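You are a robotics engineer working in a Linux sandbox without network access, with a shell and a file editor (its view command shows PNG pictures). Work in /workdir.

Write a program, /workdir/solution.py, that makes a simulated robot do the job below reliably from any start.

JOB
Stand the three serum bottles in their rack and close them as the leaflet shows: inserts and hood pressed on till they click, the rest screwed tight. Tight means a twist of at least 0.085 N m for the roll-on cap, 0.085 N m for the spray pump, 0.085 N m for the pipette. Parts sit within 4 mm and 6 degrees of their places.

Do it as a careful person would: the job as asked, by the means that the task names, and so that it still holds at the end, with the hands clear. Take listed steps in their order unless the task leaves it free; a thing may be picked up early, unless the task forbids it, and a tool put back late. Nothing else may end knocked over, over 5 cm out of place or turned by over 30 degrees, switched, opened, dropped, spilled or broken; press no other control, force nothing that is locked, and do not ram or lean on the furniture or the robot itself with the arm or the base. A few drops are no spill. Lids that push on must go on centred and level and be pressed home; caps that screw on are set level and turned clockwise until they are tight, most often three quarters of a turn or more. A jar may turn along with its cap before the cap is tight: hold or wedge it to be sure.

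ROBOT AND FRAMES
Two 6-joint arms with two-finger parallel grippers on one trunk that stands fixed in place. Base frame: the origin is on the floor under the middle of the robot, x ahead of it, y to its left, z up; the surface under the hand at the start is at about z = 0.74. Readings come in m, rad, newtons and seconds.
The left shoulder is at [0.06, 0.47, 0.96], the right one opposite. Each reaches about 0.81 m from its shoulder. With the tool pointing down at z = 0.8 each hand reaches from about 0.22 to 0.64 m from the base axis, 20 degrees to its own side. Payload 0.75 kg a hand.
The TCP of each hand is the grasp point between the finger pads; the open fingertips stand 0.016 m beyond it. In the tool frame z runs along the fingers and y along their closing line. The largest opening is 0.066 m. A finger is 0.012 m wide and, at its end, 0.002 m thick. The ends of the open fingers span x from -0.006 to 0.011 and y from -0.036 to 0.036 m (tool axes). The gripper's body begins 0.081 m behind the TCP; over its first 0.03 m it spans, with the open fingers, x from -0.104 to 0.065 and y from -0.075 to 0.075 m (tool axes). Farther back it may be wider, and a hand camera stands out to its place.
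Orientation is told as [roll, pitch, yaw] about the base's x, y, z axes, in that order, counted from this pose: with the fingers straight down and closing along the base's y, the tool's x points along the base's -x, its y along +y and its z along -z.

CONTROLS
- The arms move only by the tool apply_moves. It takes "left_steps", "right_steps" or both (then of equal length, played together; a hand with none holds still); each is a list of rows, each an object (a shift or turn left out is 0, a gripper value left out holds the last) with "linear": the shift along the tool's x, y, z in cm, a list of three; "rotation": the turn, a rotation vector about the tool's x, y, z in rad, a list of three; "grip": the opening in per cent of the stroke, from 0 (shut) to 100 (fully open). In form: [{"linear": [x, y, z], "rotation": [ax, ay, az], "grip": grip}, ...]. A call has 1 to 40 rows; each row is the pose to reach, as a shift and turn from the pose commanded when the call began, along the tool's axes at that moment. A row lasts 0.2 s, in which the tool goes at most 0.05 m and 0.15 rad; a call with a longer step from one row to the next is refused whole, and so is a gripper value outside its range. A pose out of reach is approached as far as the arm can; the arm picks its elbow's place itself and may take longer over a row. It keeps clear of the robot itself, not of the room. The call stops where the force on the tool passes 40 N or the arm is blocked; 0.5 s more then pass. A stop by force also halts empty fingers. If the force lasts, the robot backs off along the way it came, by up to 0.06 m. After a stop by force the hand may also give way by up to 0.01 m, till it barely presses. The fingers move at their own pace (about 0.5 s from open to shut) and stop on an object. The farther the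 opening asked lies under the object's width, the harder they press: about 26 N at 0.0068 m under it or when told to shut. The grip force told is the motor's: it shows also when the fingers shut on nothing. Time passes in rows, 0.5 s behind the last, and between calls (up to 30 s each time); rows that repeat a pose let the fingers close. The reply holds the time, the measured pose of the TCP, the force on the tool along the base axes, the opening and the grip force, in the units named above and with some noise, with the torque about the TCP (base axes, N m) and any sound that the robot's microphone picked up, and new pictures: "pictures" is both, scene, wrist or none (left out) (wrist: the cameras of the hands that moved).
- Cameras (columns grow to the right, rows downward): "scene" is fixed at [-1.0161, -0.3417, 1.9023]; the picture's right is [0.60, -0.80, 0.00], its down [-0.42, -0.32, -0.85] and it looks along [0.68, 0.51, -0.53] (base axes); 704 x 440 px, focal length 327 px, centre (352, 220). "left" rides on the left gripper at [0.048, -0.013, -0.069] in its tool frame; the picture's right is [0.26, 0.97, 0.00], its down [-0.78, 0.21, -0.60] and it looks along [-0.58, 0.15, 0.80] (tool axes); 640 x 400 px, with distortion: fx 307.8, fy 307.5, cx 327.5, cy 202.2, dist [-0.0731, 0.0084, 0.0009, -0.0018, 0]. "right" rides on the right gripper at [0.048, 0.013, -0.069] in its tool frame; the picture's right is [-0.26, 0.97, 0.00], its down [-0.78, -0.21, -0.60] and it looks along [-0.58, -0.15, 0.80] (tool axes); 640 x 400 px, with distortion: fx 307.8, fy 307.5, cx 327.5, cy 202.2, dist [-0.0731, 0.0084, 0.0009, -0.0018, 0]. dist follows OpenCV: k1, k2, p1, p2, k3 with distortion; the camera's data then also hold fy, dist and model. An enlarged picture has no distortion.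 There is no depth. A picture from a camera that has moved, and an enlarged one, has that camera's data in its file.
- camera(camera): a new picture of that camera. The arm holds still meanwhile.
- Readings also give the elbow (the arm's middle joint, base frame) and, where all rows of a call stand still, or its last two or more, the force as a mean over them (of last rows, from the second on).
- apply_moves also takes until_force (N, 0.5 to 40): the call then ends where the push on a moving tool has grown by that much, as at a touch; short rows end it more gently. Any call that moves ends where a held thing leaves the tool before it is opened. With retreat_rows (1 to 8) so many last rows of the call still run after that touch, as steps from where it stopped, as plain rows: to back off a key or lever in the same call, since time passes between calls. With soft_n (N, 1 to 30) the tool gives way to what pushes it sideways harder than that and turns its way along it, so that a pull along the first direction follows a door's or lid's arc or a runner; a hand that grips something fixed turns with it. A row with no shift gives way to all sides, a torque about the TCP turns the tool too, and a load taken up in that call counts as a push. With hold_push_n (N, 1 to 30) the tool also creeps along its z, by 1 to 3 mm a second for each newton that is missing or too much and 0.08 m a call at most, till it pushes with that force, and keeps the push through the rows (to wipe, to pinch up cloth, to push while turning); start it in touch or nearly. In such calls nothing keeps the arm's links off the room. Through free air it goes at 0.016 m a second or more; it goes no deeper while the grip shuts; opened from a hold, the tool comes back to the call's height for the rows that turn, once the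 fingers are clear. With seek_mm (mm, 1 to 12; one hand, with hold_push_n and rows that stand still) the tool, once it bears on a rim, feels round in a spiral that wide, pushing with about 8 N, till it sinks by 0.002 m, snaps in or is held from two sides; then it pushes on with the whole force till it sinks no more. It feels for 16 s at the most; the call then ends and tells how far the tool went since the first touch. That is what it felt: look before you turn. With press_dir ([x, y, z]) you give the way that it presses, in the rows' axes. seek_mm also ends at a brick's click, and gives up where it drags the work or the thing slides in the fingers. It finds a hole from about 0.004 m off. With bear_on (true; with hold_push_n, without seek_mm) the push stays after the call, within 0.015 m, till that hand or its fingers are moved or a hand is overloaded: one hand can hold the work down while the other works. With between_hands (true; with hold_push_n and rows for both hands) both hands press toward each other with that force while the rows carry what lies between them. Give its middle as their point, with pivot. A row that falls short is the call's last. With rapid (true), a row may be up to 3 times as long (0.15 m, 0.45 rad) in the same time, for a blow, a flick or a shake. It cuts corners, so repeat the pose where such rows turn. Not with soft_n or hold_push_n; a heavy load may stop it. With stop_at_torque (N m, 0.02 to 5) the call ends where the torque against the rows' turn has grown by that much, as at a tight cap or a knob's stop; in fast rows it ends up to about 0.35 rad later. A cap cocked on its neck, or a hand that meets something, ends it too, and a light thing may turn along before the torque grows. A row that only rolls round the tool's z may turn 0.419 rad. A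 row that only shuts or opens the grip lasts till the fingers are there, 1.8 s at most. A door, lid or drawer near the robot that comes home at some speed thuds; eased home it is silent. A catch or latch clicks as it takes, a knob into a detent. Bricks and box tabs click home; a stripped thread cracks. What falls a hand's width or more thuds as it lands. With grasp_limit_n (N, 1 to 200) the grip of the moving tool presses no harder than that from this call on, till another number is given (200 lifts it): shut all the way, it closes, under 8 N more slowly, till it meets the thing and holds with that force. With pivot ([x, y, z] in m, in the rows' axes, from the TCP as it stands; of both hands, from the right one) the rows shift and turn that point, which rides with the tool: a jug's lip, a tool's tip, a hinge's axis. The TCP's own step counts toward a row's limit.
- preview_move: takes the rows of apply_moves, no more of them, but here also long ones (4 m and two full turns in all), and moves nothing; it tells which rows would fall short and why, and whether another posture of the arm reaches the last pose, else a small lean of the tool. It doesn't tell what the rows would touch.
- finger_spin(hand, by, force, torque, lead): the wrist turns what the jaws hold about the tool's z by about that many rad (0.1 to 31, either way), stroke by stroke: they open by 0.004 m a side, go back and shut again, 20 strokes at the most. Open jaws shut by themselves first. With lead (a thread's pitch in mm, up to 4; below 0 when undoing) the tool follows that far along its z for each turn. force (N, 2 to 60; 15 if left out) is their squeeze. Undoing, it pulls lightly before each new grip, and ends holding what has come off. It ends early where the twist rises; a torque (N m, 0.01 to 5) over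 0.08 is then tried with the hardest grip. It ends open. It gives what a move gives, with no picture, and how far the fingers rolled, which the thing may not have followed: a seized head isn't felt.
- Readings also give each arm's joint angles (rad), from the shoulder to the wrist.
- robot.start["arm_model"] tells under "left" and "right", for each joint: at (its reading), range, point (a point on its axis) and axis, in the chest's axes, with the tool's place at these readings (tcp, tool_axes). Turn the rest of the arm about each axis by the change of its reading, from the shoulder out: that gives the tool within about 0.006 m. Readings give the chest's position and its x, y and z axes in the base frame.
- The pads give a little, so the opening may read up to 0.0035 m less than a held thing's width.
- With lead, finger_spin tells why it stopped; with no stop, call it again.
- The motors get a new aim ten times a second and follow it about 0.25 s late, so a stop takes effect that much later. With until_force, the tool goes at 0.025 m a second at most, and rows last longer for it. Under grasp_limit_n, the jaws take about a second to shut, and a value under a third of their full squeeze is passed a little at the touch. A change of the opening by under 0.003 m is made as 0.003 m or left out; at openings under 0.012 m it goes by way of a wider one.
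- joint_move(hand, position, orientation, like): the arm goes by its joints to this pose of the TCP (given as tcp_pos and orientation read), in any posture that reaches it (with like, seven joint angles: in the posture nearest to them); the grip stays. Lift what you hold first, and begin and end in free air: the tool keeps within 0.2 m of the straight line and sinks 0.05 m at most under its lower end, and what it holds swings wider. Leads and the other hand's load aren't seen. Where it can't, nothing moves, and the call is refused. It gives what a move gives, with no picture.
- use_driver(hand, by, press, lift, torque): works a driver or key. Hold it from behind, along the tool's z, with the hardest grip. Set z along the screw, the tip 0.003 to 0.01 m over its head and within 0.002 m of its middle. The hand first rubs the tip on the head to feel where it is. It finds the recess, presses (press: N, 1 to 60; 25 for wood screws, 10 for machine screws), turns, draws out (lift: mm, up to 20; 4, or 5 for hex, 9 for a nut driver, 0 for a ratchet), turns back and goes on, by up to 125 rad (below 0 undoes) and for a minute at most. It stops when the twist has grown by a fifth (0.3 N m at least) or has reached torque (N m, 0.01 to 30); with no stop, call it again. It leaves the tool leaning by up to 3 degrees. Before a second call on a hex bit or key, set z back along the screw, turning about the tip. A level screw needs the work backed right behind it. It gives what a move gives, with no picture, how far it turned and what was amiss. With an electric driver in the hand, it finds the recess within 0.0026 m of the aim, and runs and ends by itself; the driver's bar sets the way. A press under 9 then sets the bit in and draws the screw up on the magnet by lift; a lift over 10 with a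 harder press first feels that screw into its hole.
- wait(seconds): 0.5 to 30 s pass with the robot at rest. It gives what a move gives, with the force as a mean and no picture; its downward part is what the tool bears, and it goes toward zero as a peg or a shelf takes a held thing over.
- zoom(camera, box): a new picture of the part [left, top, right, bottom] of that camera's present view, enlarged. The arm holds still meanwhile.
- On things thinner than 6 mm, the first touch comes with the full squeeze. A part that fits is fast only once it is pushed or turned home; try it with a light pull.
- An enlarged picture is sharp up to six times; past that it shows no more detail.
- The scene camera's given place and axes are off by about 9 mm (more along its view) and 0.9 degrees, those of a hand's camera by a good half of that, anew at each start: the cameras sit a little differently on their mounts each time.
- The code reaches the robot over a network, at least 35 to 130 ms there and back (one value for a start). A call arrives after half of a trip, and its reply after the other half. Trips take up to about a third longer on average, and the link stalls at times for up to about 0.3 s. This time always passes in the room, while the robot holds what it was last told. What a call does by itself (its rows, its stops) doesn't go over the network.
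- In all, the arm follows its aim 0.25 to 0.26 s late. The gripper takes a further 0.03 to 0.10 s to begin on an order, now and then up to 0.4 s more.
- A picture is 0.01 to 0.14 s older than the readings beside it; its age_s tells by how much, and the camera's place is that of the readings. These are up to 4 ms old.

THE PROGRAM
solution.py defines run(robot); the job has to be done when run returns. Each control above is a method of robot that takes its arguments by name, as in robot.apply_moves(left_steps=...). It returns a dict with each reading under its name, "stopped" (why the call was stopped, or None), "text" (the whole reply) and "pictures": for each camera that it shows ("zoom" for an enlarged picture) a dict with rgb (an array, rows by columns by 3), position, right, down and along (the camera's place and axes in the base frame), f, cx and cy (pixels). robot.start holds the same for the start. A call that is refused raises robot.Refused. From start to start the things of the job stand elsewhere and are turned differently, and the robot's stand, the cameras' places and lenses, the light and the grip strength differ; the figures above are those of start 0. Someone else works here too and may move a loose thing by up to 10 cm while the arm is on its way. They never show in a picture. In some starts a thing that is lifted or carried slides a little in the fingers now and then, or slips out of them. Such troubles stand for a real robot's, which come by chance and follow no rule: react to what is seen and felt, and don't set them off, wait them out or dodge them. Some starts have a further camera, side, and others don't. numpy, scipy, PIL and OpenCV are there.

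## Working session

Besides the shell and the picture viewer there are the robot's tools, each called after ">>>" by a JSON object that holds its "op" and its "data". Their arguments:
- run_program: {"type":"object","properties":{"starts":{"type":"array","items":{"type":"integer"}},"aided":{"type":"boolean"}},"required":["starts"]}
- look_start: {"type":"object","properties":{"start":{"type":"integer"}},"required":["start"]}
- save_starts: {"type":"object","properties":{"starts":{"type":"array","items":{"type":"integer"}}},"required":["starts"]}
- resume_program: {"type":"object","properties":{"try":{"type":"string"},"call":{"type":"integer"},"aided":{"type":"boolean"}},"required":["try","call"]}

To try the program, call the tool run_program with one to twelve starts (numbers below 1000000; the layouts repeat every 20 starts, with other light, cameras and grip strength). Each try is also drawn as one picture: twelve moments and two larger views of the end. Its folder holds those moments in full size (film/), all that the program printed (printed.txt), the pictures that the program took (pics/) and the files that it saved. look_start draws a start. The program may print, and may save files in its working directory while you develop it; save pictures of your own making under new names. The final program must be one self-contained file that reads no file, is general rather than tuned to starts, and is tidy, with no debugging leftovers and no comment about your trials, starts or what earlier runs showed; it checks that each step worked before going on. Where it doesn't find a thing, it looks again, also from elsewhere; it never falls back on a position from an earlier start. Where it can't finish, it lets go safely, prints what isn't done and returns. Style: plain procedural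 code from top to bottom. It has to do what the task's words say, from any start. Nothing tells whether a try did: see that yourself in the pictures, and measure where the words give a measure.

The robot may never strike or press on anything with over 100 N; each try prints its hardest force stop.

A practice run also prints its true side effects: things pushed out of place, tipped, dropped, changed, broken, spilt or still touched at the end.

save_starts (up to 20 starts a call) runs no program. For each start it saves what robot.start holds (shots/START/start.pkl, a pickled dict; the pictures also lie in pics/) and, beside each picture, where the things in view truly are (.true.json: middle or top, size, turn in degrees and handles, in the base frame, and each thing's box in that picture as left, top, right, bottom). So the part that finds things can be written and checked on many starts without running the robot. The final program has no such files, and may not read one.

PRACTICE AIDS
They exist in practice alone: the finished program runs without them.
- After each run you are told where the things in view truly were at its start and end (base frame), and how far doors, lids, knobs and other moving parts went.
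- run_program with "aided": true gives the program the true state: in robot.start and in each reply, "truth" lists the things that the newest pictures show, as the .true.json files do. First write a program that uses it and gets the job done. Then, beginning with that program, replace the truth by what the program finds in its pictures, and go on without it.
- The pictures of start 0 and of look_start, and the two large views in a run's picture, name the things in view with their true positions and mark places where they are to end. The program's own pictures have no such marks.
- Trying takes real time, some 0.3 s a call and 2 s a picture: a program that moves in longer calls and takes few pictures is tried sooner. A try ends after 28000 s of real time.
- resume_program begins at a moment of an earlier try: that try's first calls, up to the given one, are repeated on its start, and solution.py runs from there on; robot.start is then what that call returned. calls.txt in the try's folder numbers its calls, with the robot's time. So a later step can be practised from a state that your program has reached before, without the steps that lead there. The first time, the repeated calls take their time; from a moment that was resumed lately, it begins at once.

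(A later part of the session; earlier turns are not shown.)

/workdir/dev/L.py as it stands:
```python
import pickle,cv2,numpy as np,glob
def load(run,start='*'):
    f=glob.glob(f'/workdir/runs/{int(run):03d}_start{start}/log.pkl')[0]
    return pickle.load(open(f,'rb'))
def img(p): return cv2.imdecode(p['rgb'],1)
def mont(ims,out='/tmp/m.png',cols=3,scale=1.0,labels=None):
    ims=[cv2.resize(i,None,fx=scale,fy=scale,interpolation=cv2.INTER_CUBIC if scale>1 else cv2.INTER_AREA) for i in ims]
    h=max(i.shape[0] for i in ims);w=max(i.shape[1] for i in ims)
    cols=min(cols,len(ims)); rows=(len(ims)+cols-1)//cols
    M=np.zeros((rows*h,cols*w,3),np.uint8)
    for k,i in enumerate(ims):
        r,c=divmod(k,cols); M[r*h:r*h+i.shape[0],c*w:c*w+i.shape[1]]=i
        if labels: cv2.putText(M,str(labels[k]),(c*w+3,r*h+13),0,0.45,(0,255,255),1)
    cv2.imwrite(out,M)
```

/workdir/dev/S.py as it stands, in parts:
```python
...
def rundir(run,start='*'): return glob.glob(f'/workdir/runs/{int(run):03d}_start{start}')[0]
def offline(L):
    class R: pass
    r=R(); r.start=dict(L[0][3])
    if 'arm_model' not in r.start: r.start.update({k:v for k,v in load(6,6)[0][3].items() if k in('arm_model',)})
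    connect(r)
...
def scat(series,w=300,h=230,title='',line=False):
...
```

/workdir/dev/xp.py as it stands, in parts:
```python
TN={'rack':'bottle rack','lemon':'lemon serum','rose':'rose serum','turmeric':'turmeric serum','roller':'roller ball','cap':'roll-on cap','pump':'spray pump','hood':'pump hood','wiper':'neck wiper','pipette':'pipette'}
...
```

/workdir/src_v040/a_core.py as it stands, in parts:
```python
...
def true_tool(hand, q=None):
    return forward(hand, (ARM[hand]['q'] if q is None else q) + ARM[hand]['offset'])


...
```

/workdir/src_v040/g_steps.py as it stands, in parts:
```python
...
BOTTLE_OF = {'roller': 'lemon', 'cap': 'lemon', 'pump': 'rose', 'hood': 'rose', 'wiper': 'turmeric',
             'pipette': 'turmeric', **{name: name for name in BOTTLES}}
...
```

>>> {"op": "run_program", "data": {"starts": [119,120,121,122,123,124,125,126,127,128,129,130]}}

```text
start 119: the program ran to its end; ended at 1947 s after 1062 calls; force stops 0; side effects: none; picture: runs/040_start119/film.png
truly, at the start (base frame, m): bottle rack middle [0.47, -0.22, 0.757], turned -90.0 degrees; lemon serum bottle middle [0.434, -0.064, 0.776], turned 53.0 degrees; rose serum bottle middle [0.513, -0.006, 0.776], turned 110.0 degrees; turmeric serum bottle middle [0.379, -0.157, 0.776], turned -64.0 degrees; roller ball middle [0.429, 0.024, 0.749], turned 134.0 degrees; roll-on cap middle [0.545, -0.323, 0.753], turned 114.0 degrees; spray pump middle [0.321, -0.248, 0.753], turned -67.0 degrees; pump hood middle [0.577, -0.204, 0.753], turned -36.0 degrees; neck wiper middle [0.325, -0.062, 0.746], turned -54.0 degrees; pipette middle [0.366, -0.504, 0.753], turned -57.0 degrees; honey pot middle [0.35, 0.115, 0.766], turned -90.0 degrees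; flour pot middle [0.44, 0.115, 0.763], turned -90.0 degrees; juice beaker middle [0.35, 0.195, 0.765], turned -90.0 degrees; strainer middle [0.45, 0.195, 0.75], turned -90.0 degrees; cork stopper middle [0.525, 0.115, 0.75], turned -90.0 degrees; pipette block middle [0.46, -0.39, 0.766], turned -90.0 degrees
truly, at the end (base frame, m): bottle rack middle [0.47, -0.22, 0.757], turned -90.0 degrees; lemon serum bottle middle [0.47, -0.16, 0.788], turned 87.0 degrees; rose serum bottle middle [0.47, -0.22, 0.788], turned 88.0 degrees; turmeric serum bottle middle [0.47, -0.28, 0.788], turned -2.0 degrees; roller ball middle [0.47, -0.16, 0.828], turned -37.0 degrees; roll-on cap middle [0.47, -0.16, 0.827], turned -31.0 degrees; spray pump middle [0.47, -0.22, 0.807], turned -176.0 degrees; pump hood middle [0.47, -0.22, 0.841], turned -48.0 degrees; pipette middle [0.47, -0.28, 0.811], turned -34.0 degrees; stirring spoon middle [0.331, 0.49, 0.761], turned -90.0 degrees; spoon rest middle [0.33, 0.495, 0.747], turned -90.0 degrees; pipette block middle [0.46, -0.39, 0.766], turned -90.0 degrees; cut lemon middle [0.325, 0.3, 0.757], turned -90.0 degrees; mask board middle [0.475, 0.4, 0.76], turned -90.0 degrees; paste bowl middle [0.445, 0.64, 0.764], turned -90.0 degrees; juice beaker middle [0.35, 0.195, 0.765], turned -90.0 degrees
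All three bottles stand closed in the rack.

start 120: the program ran to its end; ended at 2259 s after 1239 calls; force stops 0; side effects: none; picture: runs/040_start120/film.png
truly, at the start (base frame, m): bottle rack middle [0.594, -0.198, 0.757], turned 148.0 degrees; lemon serum bottle middle [0.571, 0.103, 0.776], turned -77.0 degrees; rose serum bottle middle [0.456, -0.215, 0.776], turned 6.0 degrees; turmeric serum bottle middle [0.576, -0.033, 0.776], turned 145.0 degrees; roller ball middle [0.435, -0.26, 0.749], turned 10.0 degrees; roll-on cap middle [0.515, -0.024, 0.753], turned 141.0 degrees; spray pump middle [0.399, -0.103, 0.753], turned 169.0 degrees; pump hood middle [0.403, -0.329, 0.753], turned -41.0 degrees; neck wiper middle [0.399, 0.027, 0.746], turned -159.0 degrees; pipette middle [0.653, -0.415, 0.753], turned 30.0 degrees; honey pot middle [0.45, 0.165, 0.766], turned -90.0 degrees; juice beaker middle [0.45, 0.245, 0.765], turned -90.0 degrees; flour pot middle [0.54, 0.165, 0.763], turned -90.0 degrees; pipette block middle [0.56, -0.34, 0.766], turned -90.0 degrees; strainer middle [0.55, 0.245, 0.75], turned -90.0 degrees; cork stopper middle [0.625, 0.165, 0.75], turned -90.0 degrees
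truly, at the end (base frame, m): bottle rack middle [0.594, -0.198, 0.757], turned 148.0 degrees; lemon serum bottle middle [0.645, -0.23, 0.788], turned -35.0 degrees; rose serum bottle middle [0.594, -0.198, 0.788], turned 57.0 degrees; turmeric serum bottle middle [0.543, -0.166, 0.788], turned 145.0 degrees; roll-on cap middle [0.645, -0.23, 0.827], turned -97.0 degrees; spray pump middle [0.594, -0.198, 0.807], turned 148.0 degrees; pump hood middle [0.594, -0.198, 0.841], turned -103.0 degrees; neck wiper middle [0.543, -0.166, 0.822], turned 180.0 degrees; pipette middle [0.543, -0.166, 0.811], turned 116.0 degrees; stirring spoon middle [0.431, 0.54, 0.761], turned -90.0 degrees; cut lemon middle [0.425, 0.35, 0.757], turned -90.0 degrees; spoon rest middle [0.43, 0.545, 0.747], turned -90.0 degrees; juice beaker middle [0.45, 0.245, 0.765], turned -90.0 degrees; pipette block middle [0.56, -0.34, 0.766], turned -90.0 degrees; mask board middle [0.575, 0.45, 0.76], turned -90.0 degrees; honey pot middle [0.45, 0.165, 0.766], turned -90.0 degrees
All three bottles stand closed in the rack.

start 121: the program ran to its end; ended at 2208 s after 1318 calls; force stops 0; side effects: none; picture: runs/040_start121/film.png
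truly, at the start (base frame, m): bottle rack middle [0.52, -0.011, 0.757], turned 73.0 degrees; lemon serum bottle middle [0.588, -0.155, 0.776], turned -24.0 degrees; rose serum bottle middle [0.407, -0.106, 0.776], turned 147.0 degrees; turmeric serum bottle middle [0.587, -0.282, 0.776], turned 100.0 degrees; roller ball middle [0.342, -0.102, 0.749], turned 142.0 degrees; spray pump middle [0.389, -0.242, 0.753], turned 140.0 degrees; pump hood middle [0.425, -0.038, 0.753], turned 159.0 degrees; pipette middle [0.372, -0.43, 0.753], turned 55.0 degrees; honey pot middle [0.35, 0.165, 0.766], turned -90.0 degrees; pipette block middle [0.46, -0.34, 0.766], turned -90.0 degrees; flour pot middle [0.44, 0.165, 0.763], turned -90.0 degrees; juice beaker middle [0.35, 0.245, 0.765], turned -90.0 degrees; cork stopper middle [0.525, 0.165, 0.75], turned -90.0 degrees; strainer middle [0.45, 0.245, 0.75], turned -90.0 degrees; reamer cone middle [0.55, 0.245, 0.764], turned -90.0 degrees; cut lemon middle [0.325, 0.35, 0.757], turned -90.0 degrees
truly, at the end (base frame, m): bottle rack middle [0.519, -0.011, 0.757], turned 73.0 degrees; lemon serum bottle middle [0.501, -0.069, 0.788], turned -20.0 degrees; rose serum bottle middle [0.519, -0.011, 0.788], turned 73.0 degrees; turmeric serum bottle middle [0.536, 0.046, 0.788], turned 70.0 degrees; roll-on cap middle [0.501, -0.069, 0.827], turned -77.0 degrees; spray pump middle [0.519, -0.011, 0.807], turned 178.0 degrees; pump hood middle [0.519, -0.011, 0.841], turned 156.0 degrees; pipette middle [0.536, 0.046, 0.811], turned 66.0 degrees; pipette block middle [0.46, -0.34, 0.766], turned -90.0 degrees; mask board middle [0.475, 0.45, 0.76], turned -90.0 degrees; honey pot middle [0.35, 0.165, 0.766], turned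 -90.0 degrees; reamer cone middle [0.55, 0.245, 0.764], turned -90.0 degrees; flour pot middle [0.44, 0.165, 0.763], turned -90.0 degrees
All three bottles stand closed in the rack.

start 122: the program ran to its end; ended at 1870 s after 1061 calls; force stops 0; side effects: none; picture: runs/040_start122/film.png
truly, at the start (base frame, m): bottle rack middle [0.451, -0.126, 0.757], turned 95.0 degrees; lemon serum bottle middle [0.534, -0.083, 0.776], turned 173.0 degrees; rose serum bottle middle [0.487, 0.017, 0.776], turned 109.0 degrees; turmeric serum bottle middle [0.312, -0.165, 0.776], turned 172.0 degrees; roller ball middle [0.579, -0.028, 0.749], turned 48.0 degrees; roll-on cap middle [0.583, -0.189, 0.753], turned 36.0 degrees; spray pump middle [0.31, -0.058, 0.753], turned 128.0 degrees; pump hood middle [0.406, -0.412, 0.753], turned -9.0 degrees; neck wiper middle [0.347, -0.268, 0.746], turned -7.0 degrees; pipette middle [0.396, 0.016, 0.753], turned 176.0 degrees; pipette block middle [0.46, -0.34, 0.766], turned -90.0 degrees; honey pot middle [0.35, 0.165, 0.766], turned -90.0 degrees; flour pot middle [0.44, 0.165, 0.763], turned -90.0 degrees; juice beaker middle [0.35, 0.245, 0.765], turned -90.0 degrees; strainer middle [0.45, 0.245, 0.75], turned -90.0 degrees; cork stopper middle [0.525, 0.165, 0.75], turned -90.0 degrees
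truly, at the end (base frame, m): bottle rack middle [0.451, -0.126, 0.757], turned 94.0 degrees; lemon serum bottle middle [0.456, -0.186, 0.788], turned -179.0 degrees; rose serum bottle middle [0.452, -0.126, 0.788], turned 93.0 degrees; turmeric serum bottle middle [0.447, -0.066, 0.788], turned -178.0 degrees; roller ball middle [0.456, -0.186, 0.828], turned -43.0 degrees; roll-on cap middle [0.456, -0.186, 0.827], turned 117.0 degrees; spray pump middle [0.452, -0.126, 0.807], turned 167.0 degrees; pump hood middle [0.452, -0.126, 0.842], turned -20.0 degrees; neck wiper middle [0.447, -0.066, 0.822], turned 12.0 degrees; pipette middle [0.447, -0.066, 0.811], turned 154.0 degrees; cut lemon middle [0.325, 0.35, 0.757], turned -90.0 degrees; spoon rest middle [0.33, 0.545, 0.747], turned -90.0 degrees; pipette block middle [0.46, -0.34, 0.766], turned -90.0 degrees; mask board middle [0.475, 0.45, 0.76], turned -90.0 degrees; juice beaker middle [0.35, 0.245, 0.765], turned -90.0 degrees; strainer middle [0.45, 0.245, 0.75], turned -90.0 degrees
All three bottles stand closed in the rack.

start 123: the program ran to its end; ended at 2173 s after 1194 calls; force stops 0; side effects: none; picture: runs/040_start123/film.png
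truly, at the start (base frame, m): bottle rack middle [0.478, -0.208, 0.757], turned 93.0 degrees; lemon serum bottle middle [0.358, -0.113, 0.776], turned -57.0 degrees; rose serum bottle middle [0.343, -0.046, 0.776], turned 147.0 degrees; turmeric serum bottle middle [0.489, 0.075, 0.776], turned -34.0 degrees; roller ball middle [0.572, -0.126, 0.749], turned -150.0 degrees; roll-on cap middle [0.574, -0.216, 0.753], turned 67.0 degrees; spray pump middle [0.378, -0.24, 0.753], turned -82.0 degrees; pump hood middle [0.416, -0.043, 0.753], turned 93.0 degrees; neck wiper middle [0.398, 0.108, 0.746], turned 178.0 degrees; pipette middle [0.494, -0.012, 0.753], turned -115.0 degrees; honey pot middle [0.35, 0.165, 0.766], turned -90.0 degrees; pipette block middle [0.46, -0.34, 0.766], turned -90.0 degrees; flour pot middle [0.44, 0.165, 0.763], turned -90.0 degrees; juice beaker middle [0.35, 0.245, 0.765], turned -90.0 degrees; cork stopper middle [0.525, 0.165, 0.75], turned -90.0 degrees; strainer middle [0.45, 0.245, 0.75], turned -90.0 degrees
truly, at the end (base frame, m): bottle rack middle [0.478, -0.208, 0.757], turned 93.0 degrees; lemon serum bottle middle [0.481, -0.268, 0.788], turned 0.0 degrees; rose serum bottle middle [0.478, -0.208, 0.788], turned 91.0 degrees; turmeric serum bottle middle [0.475, -0.148, 0.788], turned 0.0 degrees; roll-on cap middle [0.481, -0.268, 0.827], turned -54.0 degrees; spray pump middle [0.478, -0.208, 0.807], turned 177.0 degrees; pump hood middle [0.478, -0.208, 0.841], turned 81.0 degrees; neck wiper middle [0.475, -0.148, 0.822], turned 150.0 degrees; pipette middle [0.475, -0.148, 0.811], turned 134.0 degrees; stirring spoon middle [0.331, 0.54, 0.761], turned -90.0 degrees; cut lemon middle [0.325, 0.35, 0.757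], turned -90.0 degrees; spoon rest middle [0.33, 0.545, 0.747], turned -90.0 degrees; pipette block middle [0.46, -0.34, 0.766], turned -90.0 degrees; mask board middle [0.475, 0.45, 0.76], turned -90.0 degrees; juice beaker middle [0.35, 0.245, 0.765], turned -90.0 degrees; strainer middle [0.45, 0.245, 0.75], turned -90.0 degrees
The pump is no longer where it was.
All three bottles stand closed in the rack.

start 124: the program ran to its end; ended at 2069 s after 1136 calls; force stops 0; side effects: none; picture: runs/040_start124/film.png
truly, at the start (base frame, m): bottle rack middle [0.438, -0.201, 0.757], turned 103.0 degrees; lemon serum bottle middle [0.401, 0.107, 0.776], turned -173.0 degrees; rose serum bottle middle [0.582, -0.175, 0.776], turned -65.0 degrees; turmeric serum bottle middle [0.321, -0.072, 0.776], turned -49.0 degrees; roll-on cap middle [0.487, -0.062, 0.753], turned 114.0 degrees; spray pump middle [0.571, -0.268, 0.753], turned -55.0 degrees; pump hood middle [0.577, 0.002, 0.753], turned -47.0 degrees; pipette middle [0.522, -0.445, 0.753], turned 87.0 degrees; honey pot middle [0.35, 0.165, 0.766], turned -90.0 degrees; flour pot middle [0.44, 0.165, 0.763], turned -90.0 degrees; pipette block middle [0.46, -0.34, 0.766], turned -90.0 degrees; cork stopper middle [0.525, 0.165, 0.75], turned -90.0 degrees; juice beaker middle [0.35, 0.245, 0.765], turned -90.0 degrees; strainer middle [0.45, 0.245, 0.75], turned -90.0 degrees; reamer cone middle [0.55, 0.245, 0.764], turned -90.0 degrees; cut lemon middle [0.325, 0.35, 0.757], turned -90.0 degrees
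truly, at the end (base frame, m): bottle rack middle [0.438, -0.201, 0.757], turned 103.0 degrees; lemon serum bottle middle [0.451, -0.259, 0.788], turned -80.0 degrees; rose serum bottle middle [0.438, -0.201, 0.788], turned -79.0 degrees; turmeric serum bottle middle [0.424, -0.142, 0.788], turned 10.0 degrees; roll-on cap middle [0.451, -0.259, 0.827], turned 8.0 degrees; spray pump middle [0.438, -0.201, 0.807], turned 109.0 degrees; pump hood middle [0.438, -0.201, 0.841], turned -80.0 degrees; pipette middle [0.424, -0.142, 0.811], turned 141.0 degrees; cut lemon middle [0.325, 0.35, 0.757], turned -90.0 degrees; pipette block middle [0.46, -0.34, 0.766], turned -90.0 degrees; spoon rest middle [0.33, 0.545, 0.747], turned -90.0 degrees; mask board middle [0.475, 0.45, 0.76], turned -90.0 degrees; juice beaker middle [0.35, 0.245, 0.765], turned -90.0 degrees; strainer middle [0.45, 0.245, 0.75], turned -90.0 degrees; honey pot middle [0.35, 0.165, 0.766], turned -90.0 degrees; paste bowl middle [0.445, 0.69, 0.764], turned -90.0 degrees
All three bottles stand closed in the rack.

start 125: the program ran to its end; ended at 2200 s after 1221 calls; force stops 0; side effects: none; picture: runs/040_start125/film.png
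truly, at the start (base frame, m): bottle rack middle [0.483, -0.101, 0.757], turned -104.0 degrees; lemon serum bottle middle [0.308, -0.215, 0.776], turned -90.0 degrees; rose serum bottle middle [0.583, 0.021, 0.776], turned -120.0 degrees; turmeric serum bottle middle [0.473, -0.263, 0.776], turned 2.0 degrees; roller ball middle [0.368, -0.004, 0.749], turned 139.0 degrees; roll-on cap middle [0.394, -0.422, 0.753], turned 158.0 degrees; spray pump middle [0.341, -0.118, 0.753], turned -133.0 degrees; pump hood middle [0.327, 0.059, 0.753], turned -77.0 degrees; neck wiper middle [0.383, -0.211, 0.746], turned -8.0 degrees; pipette middle [0.37, -0.273, 0.753], turned -13.0 degrees; honey pot middle [0.35, 0.165, 0.766], turned -90.0 degrees; flour pot middle [0.44, 0.165, 0.763], turned -90.0 degrees; pipette block middle [0.46, -0.34, 0.766], turned -90.0 degrees; juice beaker middle [0.35, 0.245, 0.765], turned -90.0 degrees; cork stopper middle [0.525, 0.165, 0.75], turned -90.0 degrees; strainer middle [0.45, 0.245, 0.75], turned -90.0 degrees
truly, at the end (base frame, m): bottle rack middle [0.483, -0.101, 0.757], turned -104.0 degrees; lemon serum bottle middle [0.498, -0.043, 0.788], turned -107.0 degrees; rose serum bottle middle [0.484, -0.101, 0.788], turned -15.0 degrees; turmeric serum bottle middle [0.469, -0.16, 0.788], turned 73.0 degrees; roll-on cap middle [0.498, -0.043, 0.827], turned -86.0 degrees; spray pump middle [0.484, -0.101, 0.807], turned 163.0 degrees; pump hood middle [0.484, -0.101, 0.842], turned -93.0 degrees; pipette middle [0.469, -0.16, 0.811], turned -31.0 degrees; cut lemon middle [0.325, 0.35, 0.757], turned -90.0 degrees; pipette block middle [0.46, -0.34, 0.766], turned -90.0 degrees; mask board middle [0.475, 0.45, 0.76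], turned -90.0 degrees; juice beaker middle [0.35, 0.245, 0.765], turned -90.0 degrees; strainer middle [0.45, 0.245, 0.75], turned -90.0 degrees; honey pot middle [0.35, 0.165, 0.766], turned -90.0 degrees; reamer cone middle [0.55, 0.245, 0.764], turned -90.0 degrees; flour pot middle [0.44, 0.165, 0.763], turned -90.0 degrees
The lemon cannot be put in its place as it is held.
All three bottles stand closed in the rack.

start 126: the program ran to its end; ended at 2185 s after 1203 calls; force stops 0; side effects: none; picture: runs/040_start126/film.png
truly, at the start (base frame, m): bottle rack middle [0.467, -0.068, 0.757], turned 93.0 degrees; lemon serum bottle middle [0.555, 0.049, 0.776], turned -28.0 degrees; rose serum bottle middle [0.335, -0.076, 0.776], turned -62.0 degrees; turmeric serum bottle middle [0.385, 0.072, 0.776], turned 176.0 degrees; roller ball middle [0.391, -0.104, 0.749], turned 109.0 degrees; roll-on cap middle [0.463, -0.238, 0.753], turned -102.0 degrees; spray pump middle [0.326, -0.197, 0.753], turned -19.0 degrees; pump hood middle [0.345, -0.298, 0.753], turned -67.0 degrees; neck wiper middle [0.413, -0.231, 0.746], turned -72.0 degrees; pipette middle [0.434, -0.474, 0.753], turned -74.0 degrees; honey pot middle [0.35, 0.165, 0.766], turned -90.0 degrees; flour pot middle [0.44, 0.165, 0.763], turned -90.0 degrees; pipette block middle [0.46, -0.34, 0.766], turned -90.0 degrees; juice beaker middle [0.35, 0.245, 0.765], turned -90.0 degrees; cork stopper middle [0.525, 0.165, 0.75], turned -90.0 degrees; strainer middle [0.45, 0.245, 0.75], turned -90.0 degrees
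truly, at the end (base frame, m): bottle rack middle [0.467, -0.068, 0.757], turned 94.0 degrees; lemon serum bottle middle [0.471, -0.127, 0.788], turned 1.0 degrees; rose serum bottle middle [0.467, -0.068, 0.788], turned 2.0 degrees; turmeric serum bottle middle [0.463, -0.008, 0.788], turned -179.0 degrees; roll-on cap middle [0.471, -0.127, 0.827], turned -56.0 degrees; spray pump middle [0.467, -0.068, 0.807], turned 171.0 degrees; pump hood middle [0.467, -0.068, 0.841], turned -63.0 degrees; neck wiper middle [0.463, -0.008, 0.822], turned -56.0 degrees; pipette middle [0.463, -0.008, 0.811], turned 141.0 degrees; stirring spoon middle [0.331, 0.54, 0.761], turned -90.0 degrees; cut lemon middle [0.325, 0.35, 0.757], turned -90.0 degrees; pipette block middle [0.46, -0.34, 0.766], turned -90.0 degrees; spoon rest middle [0.33, 0.545, 0.747], turned -90.0 degrees; mask board middle [0.475, 0.45, 0.76], turned -90.0 degrees; juice beaker middle [0.35, 0.245, 0.765], turned -90.0 degrees; strainer middle [0.45, 0.245, 0.75], turned -90.0 degrees
All three bottles stand closed in the rack.

start 127: the program ran to its end; ended at 2308 s after 1262 calls; force stops 0; side effects: none; picture: runs/040_start127/film.png
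truly, at the start (base frame, m): bottle rack middle [0.57, -0.235, 0.757], turned -87.0 degrees; lemon serum bottle middle [0.44, -0.201, 0.776], turned -62.0 degrees; rose serum bottle middle [0.531, 0.057, 0.776], turned 154.0 degrees; turmeric serum bottle middle [0.592, -0.005, 0.776], turned -41.0 degrees; roller ball middle [0.496, -0.264, 0.749], turned 144.0 degrees; roll-on cap middle [0.417, -0.457, 0.753], turned 102.0 degrees; spray pump middle [0.428, -0.103, 0.753], turned -65.0 degrees; pump hood middle [0.671, -0.231, 0.753], turned 151.0 degrees; neck wiper middle [0.501, -0.136, 0.746], turned 101.0 degrees; pipette middle [0.675, -0.305, 0.753], turned 28.0 degrees; pipette block middle [0.56, -0.39, 0.766], turned -90.0 degrees; honey pot middle [0.45, 0.115, 0.766], turned -90.0 degrees; juice beaker middle [0.45, 0.195, 0.765], turned -90.0 degrees; flour pot middle [0.54, 0.115, 0.763], turned -90.0 degrees; cut lemon middle [0.425, 0.3, 0.757], turned -90.0 degrees; strainer middle [0.55, 0.195, 0.75], turned -90.0 degrees
truly, at the end (base frame, m): bottle rack middle [0.57, -0.235, 0.757], turned -87.0 degrees; lemon serum bottle middle [0.567, -0.175, 0.788], turned 0.0 degrees; rose serum bottle middle [0.57, -0.235, 0.788], turned -89.0 degrees; turmeric serum bottle middle [0.573, -0.295, 0.788], turned 91.0 degrees; roll-on cap middle [0.567, -0.175, 0.827], turned -85.0 degrees; spray pump middle [0.57, -0.235, 0.807], turned -174.0 degrees; pump hood middle [0.57, -0.235, 0.841], turned 160.0 degrees; pipette middle [0.573, -0.295, 0.811], turned -93.0 degrees; stirring spoon middle [0.431, 0.49, 0.761], turned -90.0 degrees; spoon rest middle [0.43, 0.495, 0.747], turned -90.0 degrees; cut lemon middle [0.425, 0.3, 0.757], turned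 -90.0 degrees; pipette block middle [0.56, -0.39, 0.766], turned -90.0 degrees; mask board middle [0.575, 0.4, 0.76], turned -90.0 degrees; juice beaker middle [0.45, 0.195, 0.765], turned -90.0 degrees; paste bowl middle [0.545, 0.64, 0.764], turned -90.0 degrees
The cap has slid too far in the fingers.
All three bottles stand closed in the rack.

start 128: the program ran to its end; ended at 2172 s after 1237 calls; force stops 0; side effects: none; picture: runs/040_start128/film.png
truly, at the start (base frame, m): bottle rack middle [0.479, -0.215, 0.757], turned 39.0 degrees; lemon serum bottle middle [0.324, -0.143, 0.776], turned 97.0 degrees; rose serum bottle middle [0.524, 0.051, 0.776], turned 164.0 degrees; turmeric serum bottle middle [0.555, -0.067, 0.776], turned 2.0 degrees; roller ball middle [0.348, -0.354, 0.749], turned 16.0 degrees; roll-on cap middle [0.42, 0.064, 0.753], turned 132.0 degrees; spray pump middle [0.296, -0.228, 0.753], turned 61.0 degrees; pump hood middle [0.507, -0.047, 0.753], turned -94.0 degrees; neck wiper middle [0.302, -0.37, 0.746], turned -48.0 degrees; pipette middle [0.424, -0.062, 0.753], turned -141.0 degrees; stirring spoon middle [0.331, 0.54, 0.761], turned -90.0 degrees; spoon rest middle [0.33, 0.545, 0.747], turned -90.0 degrees; paste bowl middle [0.445, 0.69, 0.764], turned -90.0 degrees; mask board middle [0.475, 0.45, 0.76], turned -90.0 degrees; round brush middle [0.575, 0.663, 0.81], turned -90.0 degrees; tool block middle [0.575, 0.695, 0.76], turned -90.0 degrees
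truly, at the end (base frame, m): bottle rack middle [0.479, -0.215, 0.757], turned 39.0 degrees; lemon serum bottle middle [0.432, -0.252, 0.788], turned 36.0 degrees; rose serum bottle middle [0.479, -0.215, 0.788], turned 127.0 degrees; turmeric serum bottle middle [0.526, -0.177, 0.788], turned 36.0 degrees; roller ball middle [0.432, -0.252, 0.828], turned 10.0 degrees; roll-on cap middle [0.432, -0.252, 0.827], turned 108.0 degrees; spray pump middle [0.479, -0.215, 0.807], turned -30.0 degrees; pump hood middle [0.479, -0.215, 0.842], turned -100.0 degrees; neck wiper middle [0.526, -0.177, 0.822], turned -40.0 degrees; pipette middle [0.526, -0.177, 0.811], turned 130.0 degrees; stirring spoon middle [0.331, 0.54, 0.761], turned -90.0 degrees; cut lemon middle [0.325, 0.35, 0.757], turned -90.0 degrees; pipette block middle [0.46, -0.34, 0.766], turned -90.0 degrees; spoon rest middle [0.33, 0.545, 0.747], turned -90.0 degrees; mask board middle [0.475, 0.45, 0.76], turned -90.0 degrees; juice beaker middle [0.35, 0.245, 0.765], turned -90.0 degrees
The turmeric has slid too far in the fingers.
The wiper is no longer where it was.
All three bottles stand closed in the rack.

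start 129: the program ran to its end; ended at 2091 s after 1140 calls; force stops 0; side effects: none; picture: runs/040_start129/film.png
truly, at the start (base frame, m): bottle rack middle [0.494, -0.145, 0.757], turned 75.0 degrees; lemon serum bottle middle [0.372, -0.001, 0.776], turned -40.0 degrees; rose serum bottle middle [0.321, 0.101, 0.776], turned -102.0 degrees; turmeric serum bottle middle [0.329, -0.079, 0.776], turned 9.0 degrees; roll-on cap middle [0.599, -0.011, 0.753], turned -50.0 degrees; spray pump middle [0.61, -0.331, 0.753], turned 88.0 degrees; neck wiper middle [0.309, 0.02, 0.746], turned -2.0 degrees; pipette middle [0.38, -0.165, 0.753], turned -101.0 degrees; pipette block middle [0.46, -0.34, 0.766], turned -90.0 degrees; honey pot middle [0.35, 0.165, 0.766], turned -90.0 degrees; flour pot middle [0.44, 0.165, 0.763], turned -90.0 degrees; juice beaker middle [0.35, 0.245, 0.765], turned -90.0 degrees; cork stopper middle [0.525, 0.165, 0.75], turned -90.0 degrees; strainer middle [0.45, 0.245, 0.75], turned -90.0 degrees; reamer cone middle [0.55, 0.245, 0.764], turned -90.0 degrees; cut lemon middle [0.325, 0.35, 0.757], turned -90.0 degrees
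truly, at the end (base frame, m): bottle rack middle [0.494, -0.144, 0.757], turned 74.0 degrees; lemon serum bottle middle [0.478, -0.202, 0.788], turned -18.0 degrees; rose serum bottle middle [0.494, -0.144, 0.788], turned -107.0 degrees; turmeric serum bottle middle [0.511, -0.087, 0.788], turned -18.0 degrees; roller ball middle [0.478, -0.202, 0.828], turned -46.0 degrees; roll-on cap middle [0.478, -0.202, 0.827], turned -72.0 degrees; spray pump middle [0.494, -0.144, 0.807], turned 161.0 degrees; pump hood middle [0.494, -0.144, 0.841], turned -120.0 degrees; neck wiper middle [0.511, -0.087, 0.822], turned -21.0 degrees; pipette middle [0.511, -0.087, 0.811], turned 146.0 degrees; pipette block middle [0.46, -0.34, 0.766], turned -90.0 degrees; mask board middle [0.475, 0.45, 0.76], turned -90.0 degrees; juice beaker middle [0.35, 0.245, 0.765], turned -90.0 degrees; strainer middle [0.45, 0.245, 0.75], turned -90.0 degrees; honey pot middle [0.35, 0.165, 0.766], turned -90.0 degrees; paste bowl middle [0.445, 0.69, 0.764], turned -90.0 degrees
All three bottles stand closed in the rack.

start 130: the program ran to its end; ended at 1861 s after 1022 calls; force stops 0; side effects: none; picture: runs/040_start130/film.png
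truly, at the start (base frame, m): bottle rack middle [0.46, -0.244, 0.757], turned -106.0 degrees; lemon serum bottle middle [0.479, -0.077, 0.776], turned -152.0 degrees; rose serum bottle middle [0.447, -0.014, 0.776], turned 94.0 degrees; turmeric serum bottle middle [0.578, -0.121, 0.776], turned 16.0 degrees; roller ball middle [0.455, 0.042, 0.749], turned -1.0 degrees; roll-on cap middle [0.593, -0.186, 0.753], turned 122.0 degrees; spray pump middle [0.325, -0.293, 0.753], turned 133.0 degrees; neck wiper middle [0.385, -0.096, 0.746], turned 149.0 degrees; pipette middle [0.315, -0.393, 0.753], turned 13.0 degrees; honey pot middle [0.35, 0.115, 0.766], turned -90.0 degrees; flour pot middle [0.44, 0.115, 0.763], turned -90.0 degrees; juice beaker middle [0.35, 0.195, 0.765], turned -90.0 degrees; cork stopper middle [0.525, 0.115, 0.75], turned -90.0 degrees; strainer middle [0.45, 0.195, 0.75], turned -90.0 degrees; reamer cone middle [0.55, 0.195, 0.764], turned -90.0 degrees; pipette block middle [0.46, -0.39, 0.766], turned -90.0 degrees
truly, at the end (base frame, m): bottle rack middle [0.46, -0.244, 0.757], turned -106.0 degrees; lemon serum bottle middle [0.477, -0.187, 0.788], turned -109.0 degrees; rose serum bottle middle [0.46, -0.244, 0.788], turned 72.0 degrees; turmeric serum bottle middle [0.443, -0.302, 0.788], turned 71.0 degrees; roller ball middle [0.477, -0.187, 0.828], turned 117.0 degrees; roll-on cap middle [0.477, -0.187, 0.827], turned -32.0 degrees; spray pump middle [0.46, -0.244, 0.807], turned -7.0 degrees; pump hood middle [0.46, -0.244, 0.841], turned -89.0 degrees; pipette middle [0.443, -0.302, 0.811], turned -52.0 degrees; stirring spoon middle [0.331, 0.49, 0.761], turned -90.0 degrees; spoon rest middle [0.33, 0.495, 0.747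], turned -90.0 degrees; pipette block middle [0.46, -0.39, 0.766], turned -90.0 degrees; cut lemon middle [0.325, 0.3, 0.757], turned -90.0 degrees; mask board middle [0.475, 0.4, 0.76], turned -90.0 degrees; paste bowl middle [0.445, 0.64, 0.764], turned -90.0 degrees; juice beaker middle [0.35, 0.195, 0.765], turned -90.0 degrees
All three bottles stand closed in the rack.
```

```bash
cd /workdir; cmp solution.py clean_v040.py && echo same; ls runs/040_start119; sed -n '700,704p' runs/040_start119/calls.txt | cut -c1-300; for d in runs/040_start*; do echo -n "$(basename $d): snaps $(grep -c -i -E 'snap|click' $d/calls.txt) cracks $(grep -c -i crack $d/calls.txt) thuds $(grep -c -i thud $d/calls.txt); "; done
```

```text
same
calls.txt
film
film.png
pics
printed.txt
solution.py
700 1381.6 s apply_moves
701 1381.7 s zoom
702 1383.1 s apply_moves
703 1383.9 s apply_moves
704 1384.0 s zoom
040_start119: snaps 0 cracks 0 thuds 0; 040_start120: snaps 0 cracks 0 thuds 0; 040_start121: snaps 0 cracks 0 thuds 0; 040_start122: snaps 0 cracks 0 thuds 0; 040_start123: snaps 0 cracks 0 thuds 0; 040_start124: snaps 0 cracks 0 thuds 0; 040_start125: snaps 0 cracks 0 thuds 0; 040_start126: snaps 0 cracks 0 thuds 0; 040_start127: snaps 0 cracks 0 thuds 0; 040_start128: snaps 0 cracks 0 thuds 0; 040_start129: snaps 0 cracks 0 thuds 0; 040_start130: snaps 0 cracks 0 thuds 0; 
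```

```bash
cd /workdir/dev; cat > m12.py <<'E'
from S import *
import sys,re
for d in sorted(glob.glob('/workdir/runs/%03d_start*'%int(sys.argv[1]))):
    st=int(d.split('start')[1]); L=load(int(sys.argv[1]),st)
    heard=[(i,L[i][3].get('heard')) for i in range(len(L)) if L[i][3].get('heard')]
    N=[l.split() for l in open(d+'/notes.txt') if l.startswith('#')]
    out=[]
    for k,w in enumerate(N):
        if w[1]=='strokes': name,hand=w[2],w[3]
        if w[1]=='stroke' and N[k+1][1]!='stroke':
            i=int(w[0][1:]); tz=[L[j][3][hand+'_torque'][2] for j in range(i-2,i+1)]
            j=i
            while 'swing' in L[j][1]: j-=1
            out.append('%s %s (first %.2f)'%(name[:3],np.round(tz,2),L[j+1][3][hand+'_torque'][2]))
    print(st,' | '.join(out),'|',','.join(str(h) for _,h in heard))
E
python3 m12.py 39
```

```text
104 cap [0.18 0.18 0.18] (first 0.06) | pum [0.14 0.16 0.18] (first 0.05) | pip [0.14 0.14 0.19] (first 0.05) | snap,snap,snap
108 cap [0.16 0.13 0.13] (first 0.06) | pum [0.1  0.12 0.1 ] (first 0.03) | pip [0.13 0.19 0.17] (first 0.01) | snap,snap,snap
109 cap [0.21 0.17 0.21] (first 0.05) | pum [0.15 0.15 0.19] (first 0.03) | pip [0.2  0.19 0.26] (first 0.02) | snap,snap,snap
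110 cap [0.2  0.18 0.21] (first 0.01) | pum [0.13 0.11 0.09] (first 0.08) | pip [0.11 0.16 0.13] (first 0.06) | snap,snap,snap
111 cap [0.15 0.2  0.18] (first 0.07) | pum [0.09 0.13 0.14] (first 0.04) | pip [0.08 0.07 0.13] (first 0.00) | snap,snap,snap
112 cap [0.18 0.11 0.2 ] (first 0.02) | pum [0.16 0.19 0.15] (first -0.05) | pip [0.18 0.18 0.16] (first 0.05) | snap,snap,snap
113 cap [0.12 0.16 0.17] (first 0.04) | pum [0.21 0.14 0.22] (first 0.05) | pip [0.15 0.16 0.09] (first 0.10) | snap,snap,snap
114 cap [0.22 0.15 0.21] (first 0.08) | pum [0.22 0.21 0.21] (first -0.05) | pip [0.12 0.15 0.3 ] (first 0.16) | snap,snap,snap
115 cap [0.13 0.14 0.17] (first -0.01) | pum [0.16 0.12 0.11] (first 0.03) | pip [0.15 0.2  0.14] (first 0.03) | snap,snap,snap
116 cap [0.15 0.16 0.18] (first 0.08) | pum [0.19 0.16 0.16] (first -0.01) | pip [0.19 0.2  0.22] (first 0.06) | snap,snap,snap
117 cap [0.17 0.19 0.22] (first 0.03) | pum [0.13 0.13 0.16] (first 0.02) | pip [0.16 0.15 0.15] (first -0.02) | snap,snap,snap
118 cap [0.23 0.23 0.18] (first 0.12) | pum [0.09 0.13 0.21] (first 0.02) | pip [0.12 0.19 0.16] (first 0.06) | snap,snap,snap
```

```bash
cd /workdir/dev; cat > m13.py <<'E'
from S import *
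import sys,re
run=int(sys.argv[1]); panels=[]
for st in map(int,sys.argv[2:]):
    d=rundir(run,st); L=load(run,st); offline(L)
    N=[l.split() for l in open(d+'/notes.txt') if l.startswith('#')]
    for k,w in enumerate(N):
        if w[1]=='strokes': name,hand,lean=w[2],w[3],float(w[4])
        if w[1]=='stroke' and N[k+1][1]!='stroke':
            i=int(w[0][1:])
            while 'swing' not in L[i][1]: i-=1
            j=i
            while 'swing' in L[j][1]: j-=1
            rows=[]
            for m in range(j+1,i+1):
                a=L[m+1][4]['arm'][hand]; r=L[m][3]
                rows.append((a['q'][5],a['command'][5]-a['q'][5],a['sag'][5],np.array(r[hand+'_torque'])@true_tool(hand,a['q'])[:3,2]))
            R=np.array(rows); x=(R[:,0]-R[0,0])
            print(st,name,'lean',lean,'sag %.1f'%(R[0,2]*1000),'n',len(R),'fit',np.polyfit(R[:,1],R[:,3],1),'lag end',R[-3:,1]*1000)
            panels.append(scat([(x,R[:,1]*10.4),(x,-R[:,3])],w=400,h=200,title='%d %s'%(st,name),line=True))
cv2.imwrite('/tmp/a.png',np.vstack([np.hstack(panels[k:k+3]) for k in range(0,len(panels),3)]))
E
python3 m13.py 39 108 110 111 113 117
```

```text
108 cap lean 0.0 sag -2.5 n 15 fit [-6.71 -0.03] lag end [14.   17.13 19.19]
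108 pump lean 0.0 sag -1.6 n 9 fit [-4.16 -0.03] lag end [18.24 16.83 18.66]
108 pipette lean 0.0 sag 1.4 n 16 fit [-7.78  0.02] lag end [22.62 21.25 20.96]
110 cap lean 0.0 sag 5.7 n 22 fit [-7.22  0.01] lag end [26.7  29.96 23.79]
110 pump lean 0.0 sag 5.6 n 13 fit [-1.4  -0.07] lag end [26.86 25.21 26.47]
110 pipette lean 0.0 sag 8.8 n 15 fit [-5.35  0.03] lag end [27.85 29.17 27.9 ]
111 cap lean 0.0 sag -3.7 n 20 fit [-7.58 -0.05] lag end [13.09 19.46 14.64]
111 pump lean 0.0 sag -5.5 n 12 fit [-3.63 -0.08] lag end [12.51 15.79 14.37]
111 pipette lean 0.0 sag -5.9 n 10 fit [-5.09 -0.04] lag end [16.1  13.29 11.9 ]
113 cap lean 0.0 sag -0.3 n 15 fit [-7.93  0.02] lag end [18.89 19.7  22.38]
113 pump lean 0.0 sag 2.0 n 18 fit [-9.16  0.05] lag end [23.44 23.41 29.78]
113 pipette lean 0.0 sag 4.4 n 10 fit [-1.08 -0.1 ] lag end [19.2  25.77 27.45]
117 cap lean 0.0 sag 2.6 n 24 fit [-8.06  0.  ] lag end [20.25 24.56 26.56]
117 pump lean 0.0 sag 1.8 n 13 fit [-6.74  0.01] lag end [23.49 19.42 21.24]
117 pipette lean 0.0 sag 2.6 n 21 fit [-7.32  0.03] lag end [19.94 24.54 23.84]
```

View /tmp/a.png

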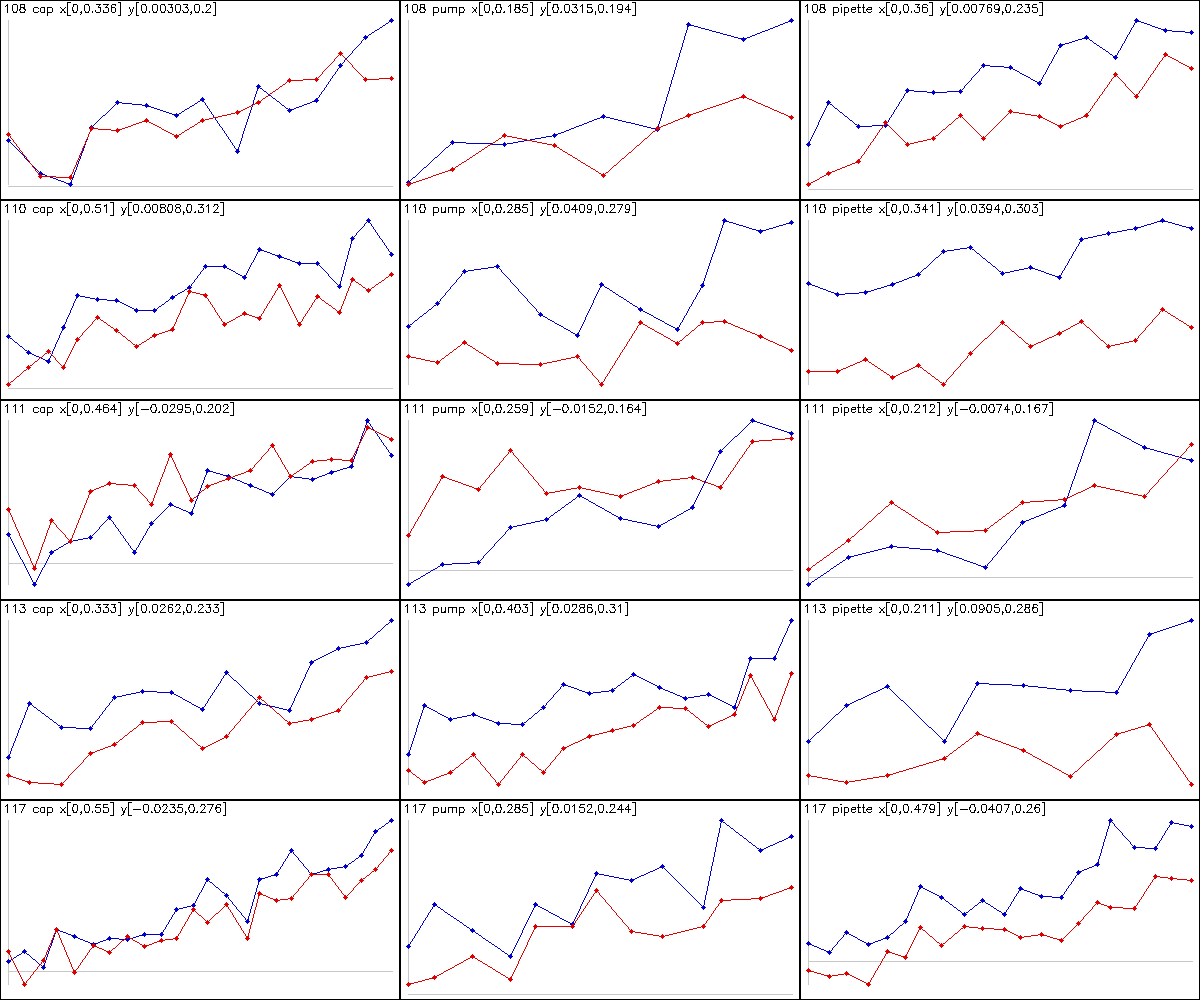

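```bash
cd /workdir/dev; cat > m14.py <<'E'
from S import *
import sys,re
def tr(L,i,name):
    for t in L[i][3].get('truth') or []:
        if t['name'].startswith(TN[name]) and 'block' not in t['name']: return t
out=[]
for run in map(int,sys.argv[1:]):
  for d in sorted(glob.glob('/workdir/runs/%03d_start*'%run)):
    st=int(d.split('start')[1])
    try: L=load(run,st)
    except Exception as e: print(d,e); continue
    offline(L)
    N=[l.split() for l in open(d+'/notes.txt') if l.startswith('#')]
    for k,w in enumerate(N):
        if w[1]=='strokes': name,hand,lean,i0=w[2],w[3],float(w[4]),int(w[0][1:])
        if w[1]=='stroke' and k+1<len(N) and N[k+1][1] in('rack','seat'):
            i=int(w[0][1:]); b=BOTTLE_OF[name]
            both=[j for j in range(len(L)) if tr(L,j,name) and tr(L,j,b)]
            f=[j for j in range(i0,i) if 'stroke' in L[j][1]][0]
            j0=[j for j in both if j<f][-1]; j1=[j for j in both if j>i+3][0]
            rel=lambda j:tr(L,j,name)['yaw']-tr(L,j,b)['yaw']
            tot=720+((rel(j0)-rel(j1))+180)%360-180
            while 'swing' not in L[i][1]: i-=1
            T=[L[m][3][hand+'_torque'][2] for m in range(i-2,i+1)]
            out.append((run,st,name,lean,tot,np.mean(T),float(w[2]),tr(L,j0,name)['centre'][2],tr(L,j1,name)['centre'][2]))
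print(tr(L,j1,name))
pickle.dump(out,open('/tmp/m14.pkl','wb'))
P=[]
for n in('cap','pump','pipette'):
    A=np.array([o[3:] for o in out if o[2]==n]); print(n,np.sort(A[A[:,0]==0,1]).astype(int),'lean',np.sort(A[A[:,0]>0,1]).astype(int))
    P.append(scat([(np.clip(A[m,1],680,740),A[m,2]) for m in(A[:,0]==0,A[:,0]>0)],w=420,h=320,title=n))
cv2.imwrite('/tmp/a.png',np.hstack(P))
E
python3 m14.py 33 35 36 37
```

```text
/workdir/runs/035_start76 list index out of range
/workdir/runs/035_start81 list index out of range
/workdir/runs/036_start79 list index out of range
/workdir/runs/037_start84 list index out of rangeTraceback (most recent call last):
  File "/workdir/dev/m14.py", line 26, in <module>
    print(tr(L,j1,name))
          ~~^^^^^^^^^^^
  File "/workdir/dev/m14.py", line 4, in tr
    for t in L[i][3].get('truth') or []:
             ~^^^
IndexError: list index out of range
```

View /tmp/a.png

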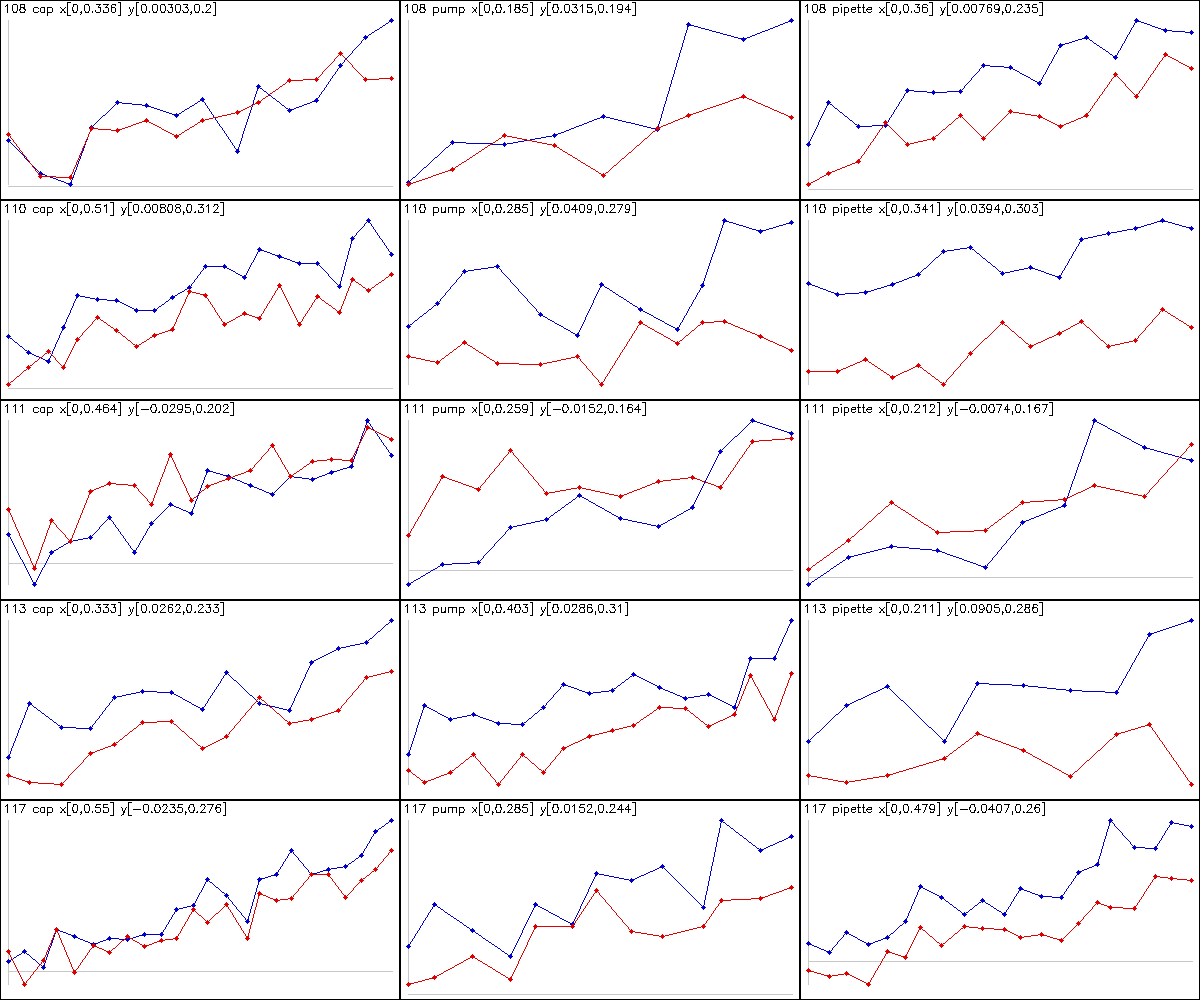

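```bash
cd /workdir/dev; sed -i 's/^print(tr(L,j1,name))//' m14.py; sed -i 's/            out.append((run/            last=tr(L,j1,name); out.append((run/' m14.py; echo "print(last)" >> m14.py; python3 m14.py 33 35 36 37 2>&1 | tail -20
```

```text
/workdir/runs/035_start76 list index out of range
/workdir/runs/035_start81 list index out of range
/workdir/runs/036_start79 list index out of range
/workdir/runs/037_start84 list index out of range
cap [711 712 714 714 714 715 715 716 716 717 718 719 719 720 720 720 720 720 720 721] lean [715 716 716 719 719 720 720 720 720 720 720 720 721 721]
pump [708 708 710 712 713 714 714 715 715 715 715 716 716 716 717 718 719 719 720 720 720 720 720 720 720 721] lean [714 718 720 720 721 721 721 721]
pipette [706 711 713 714 714 715 715 715 715 715 715 715 716 717 717 717 719 719 719 719 719 720 720 720 720 720 720] lean [720 720 720 720 721 721 721]
{'name': 'pipette', 'centre': [0.469, -0.253, 0.811], 'size': [0.025, 0.025, 0.094], 'yaw': -3.0, 'tilt': 0, 'foot_top_z': [0.764, 0.858]}
```

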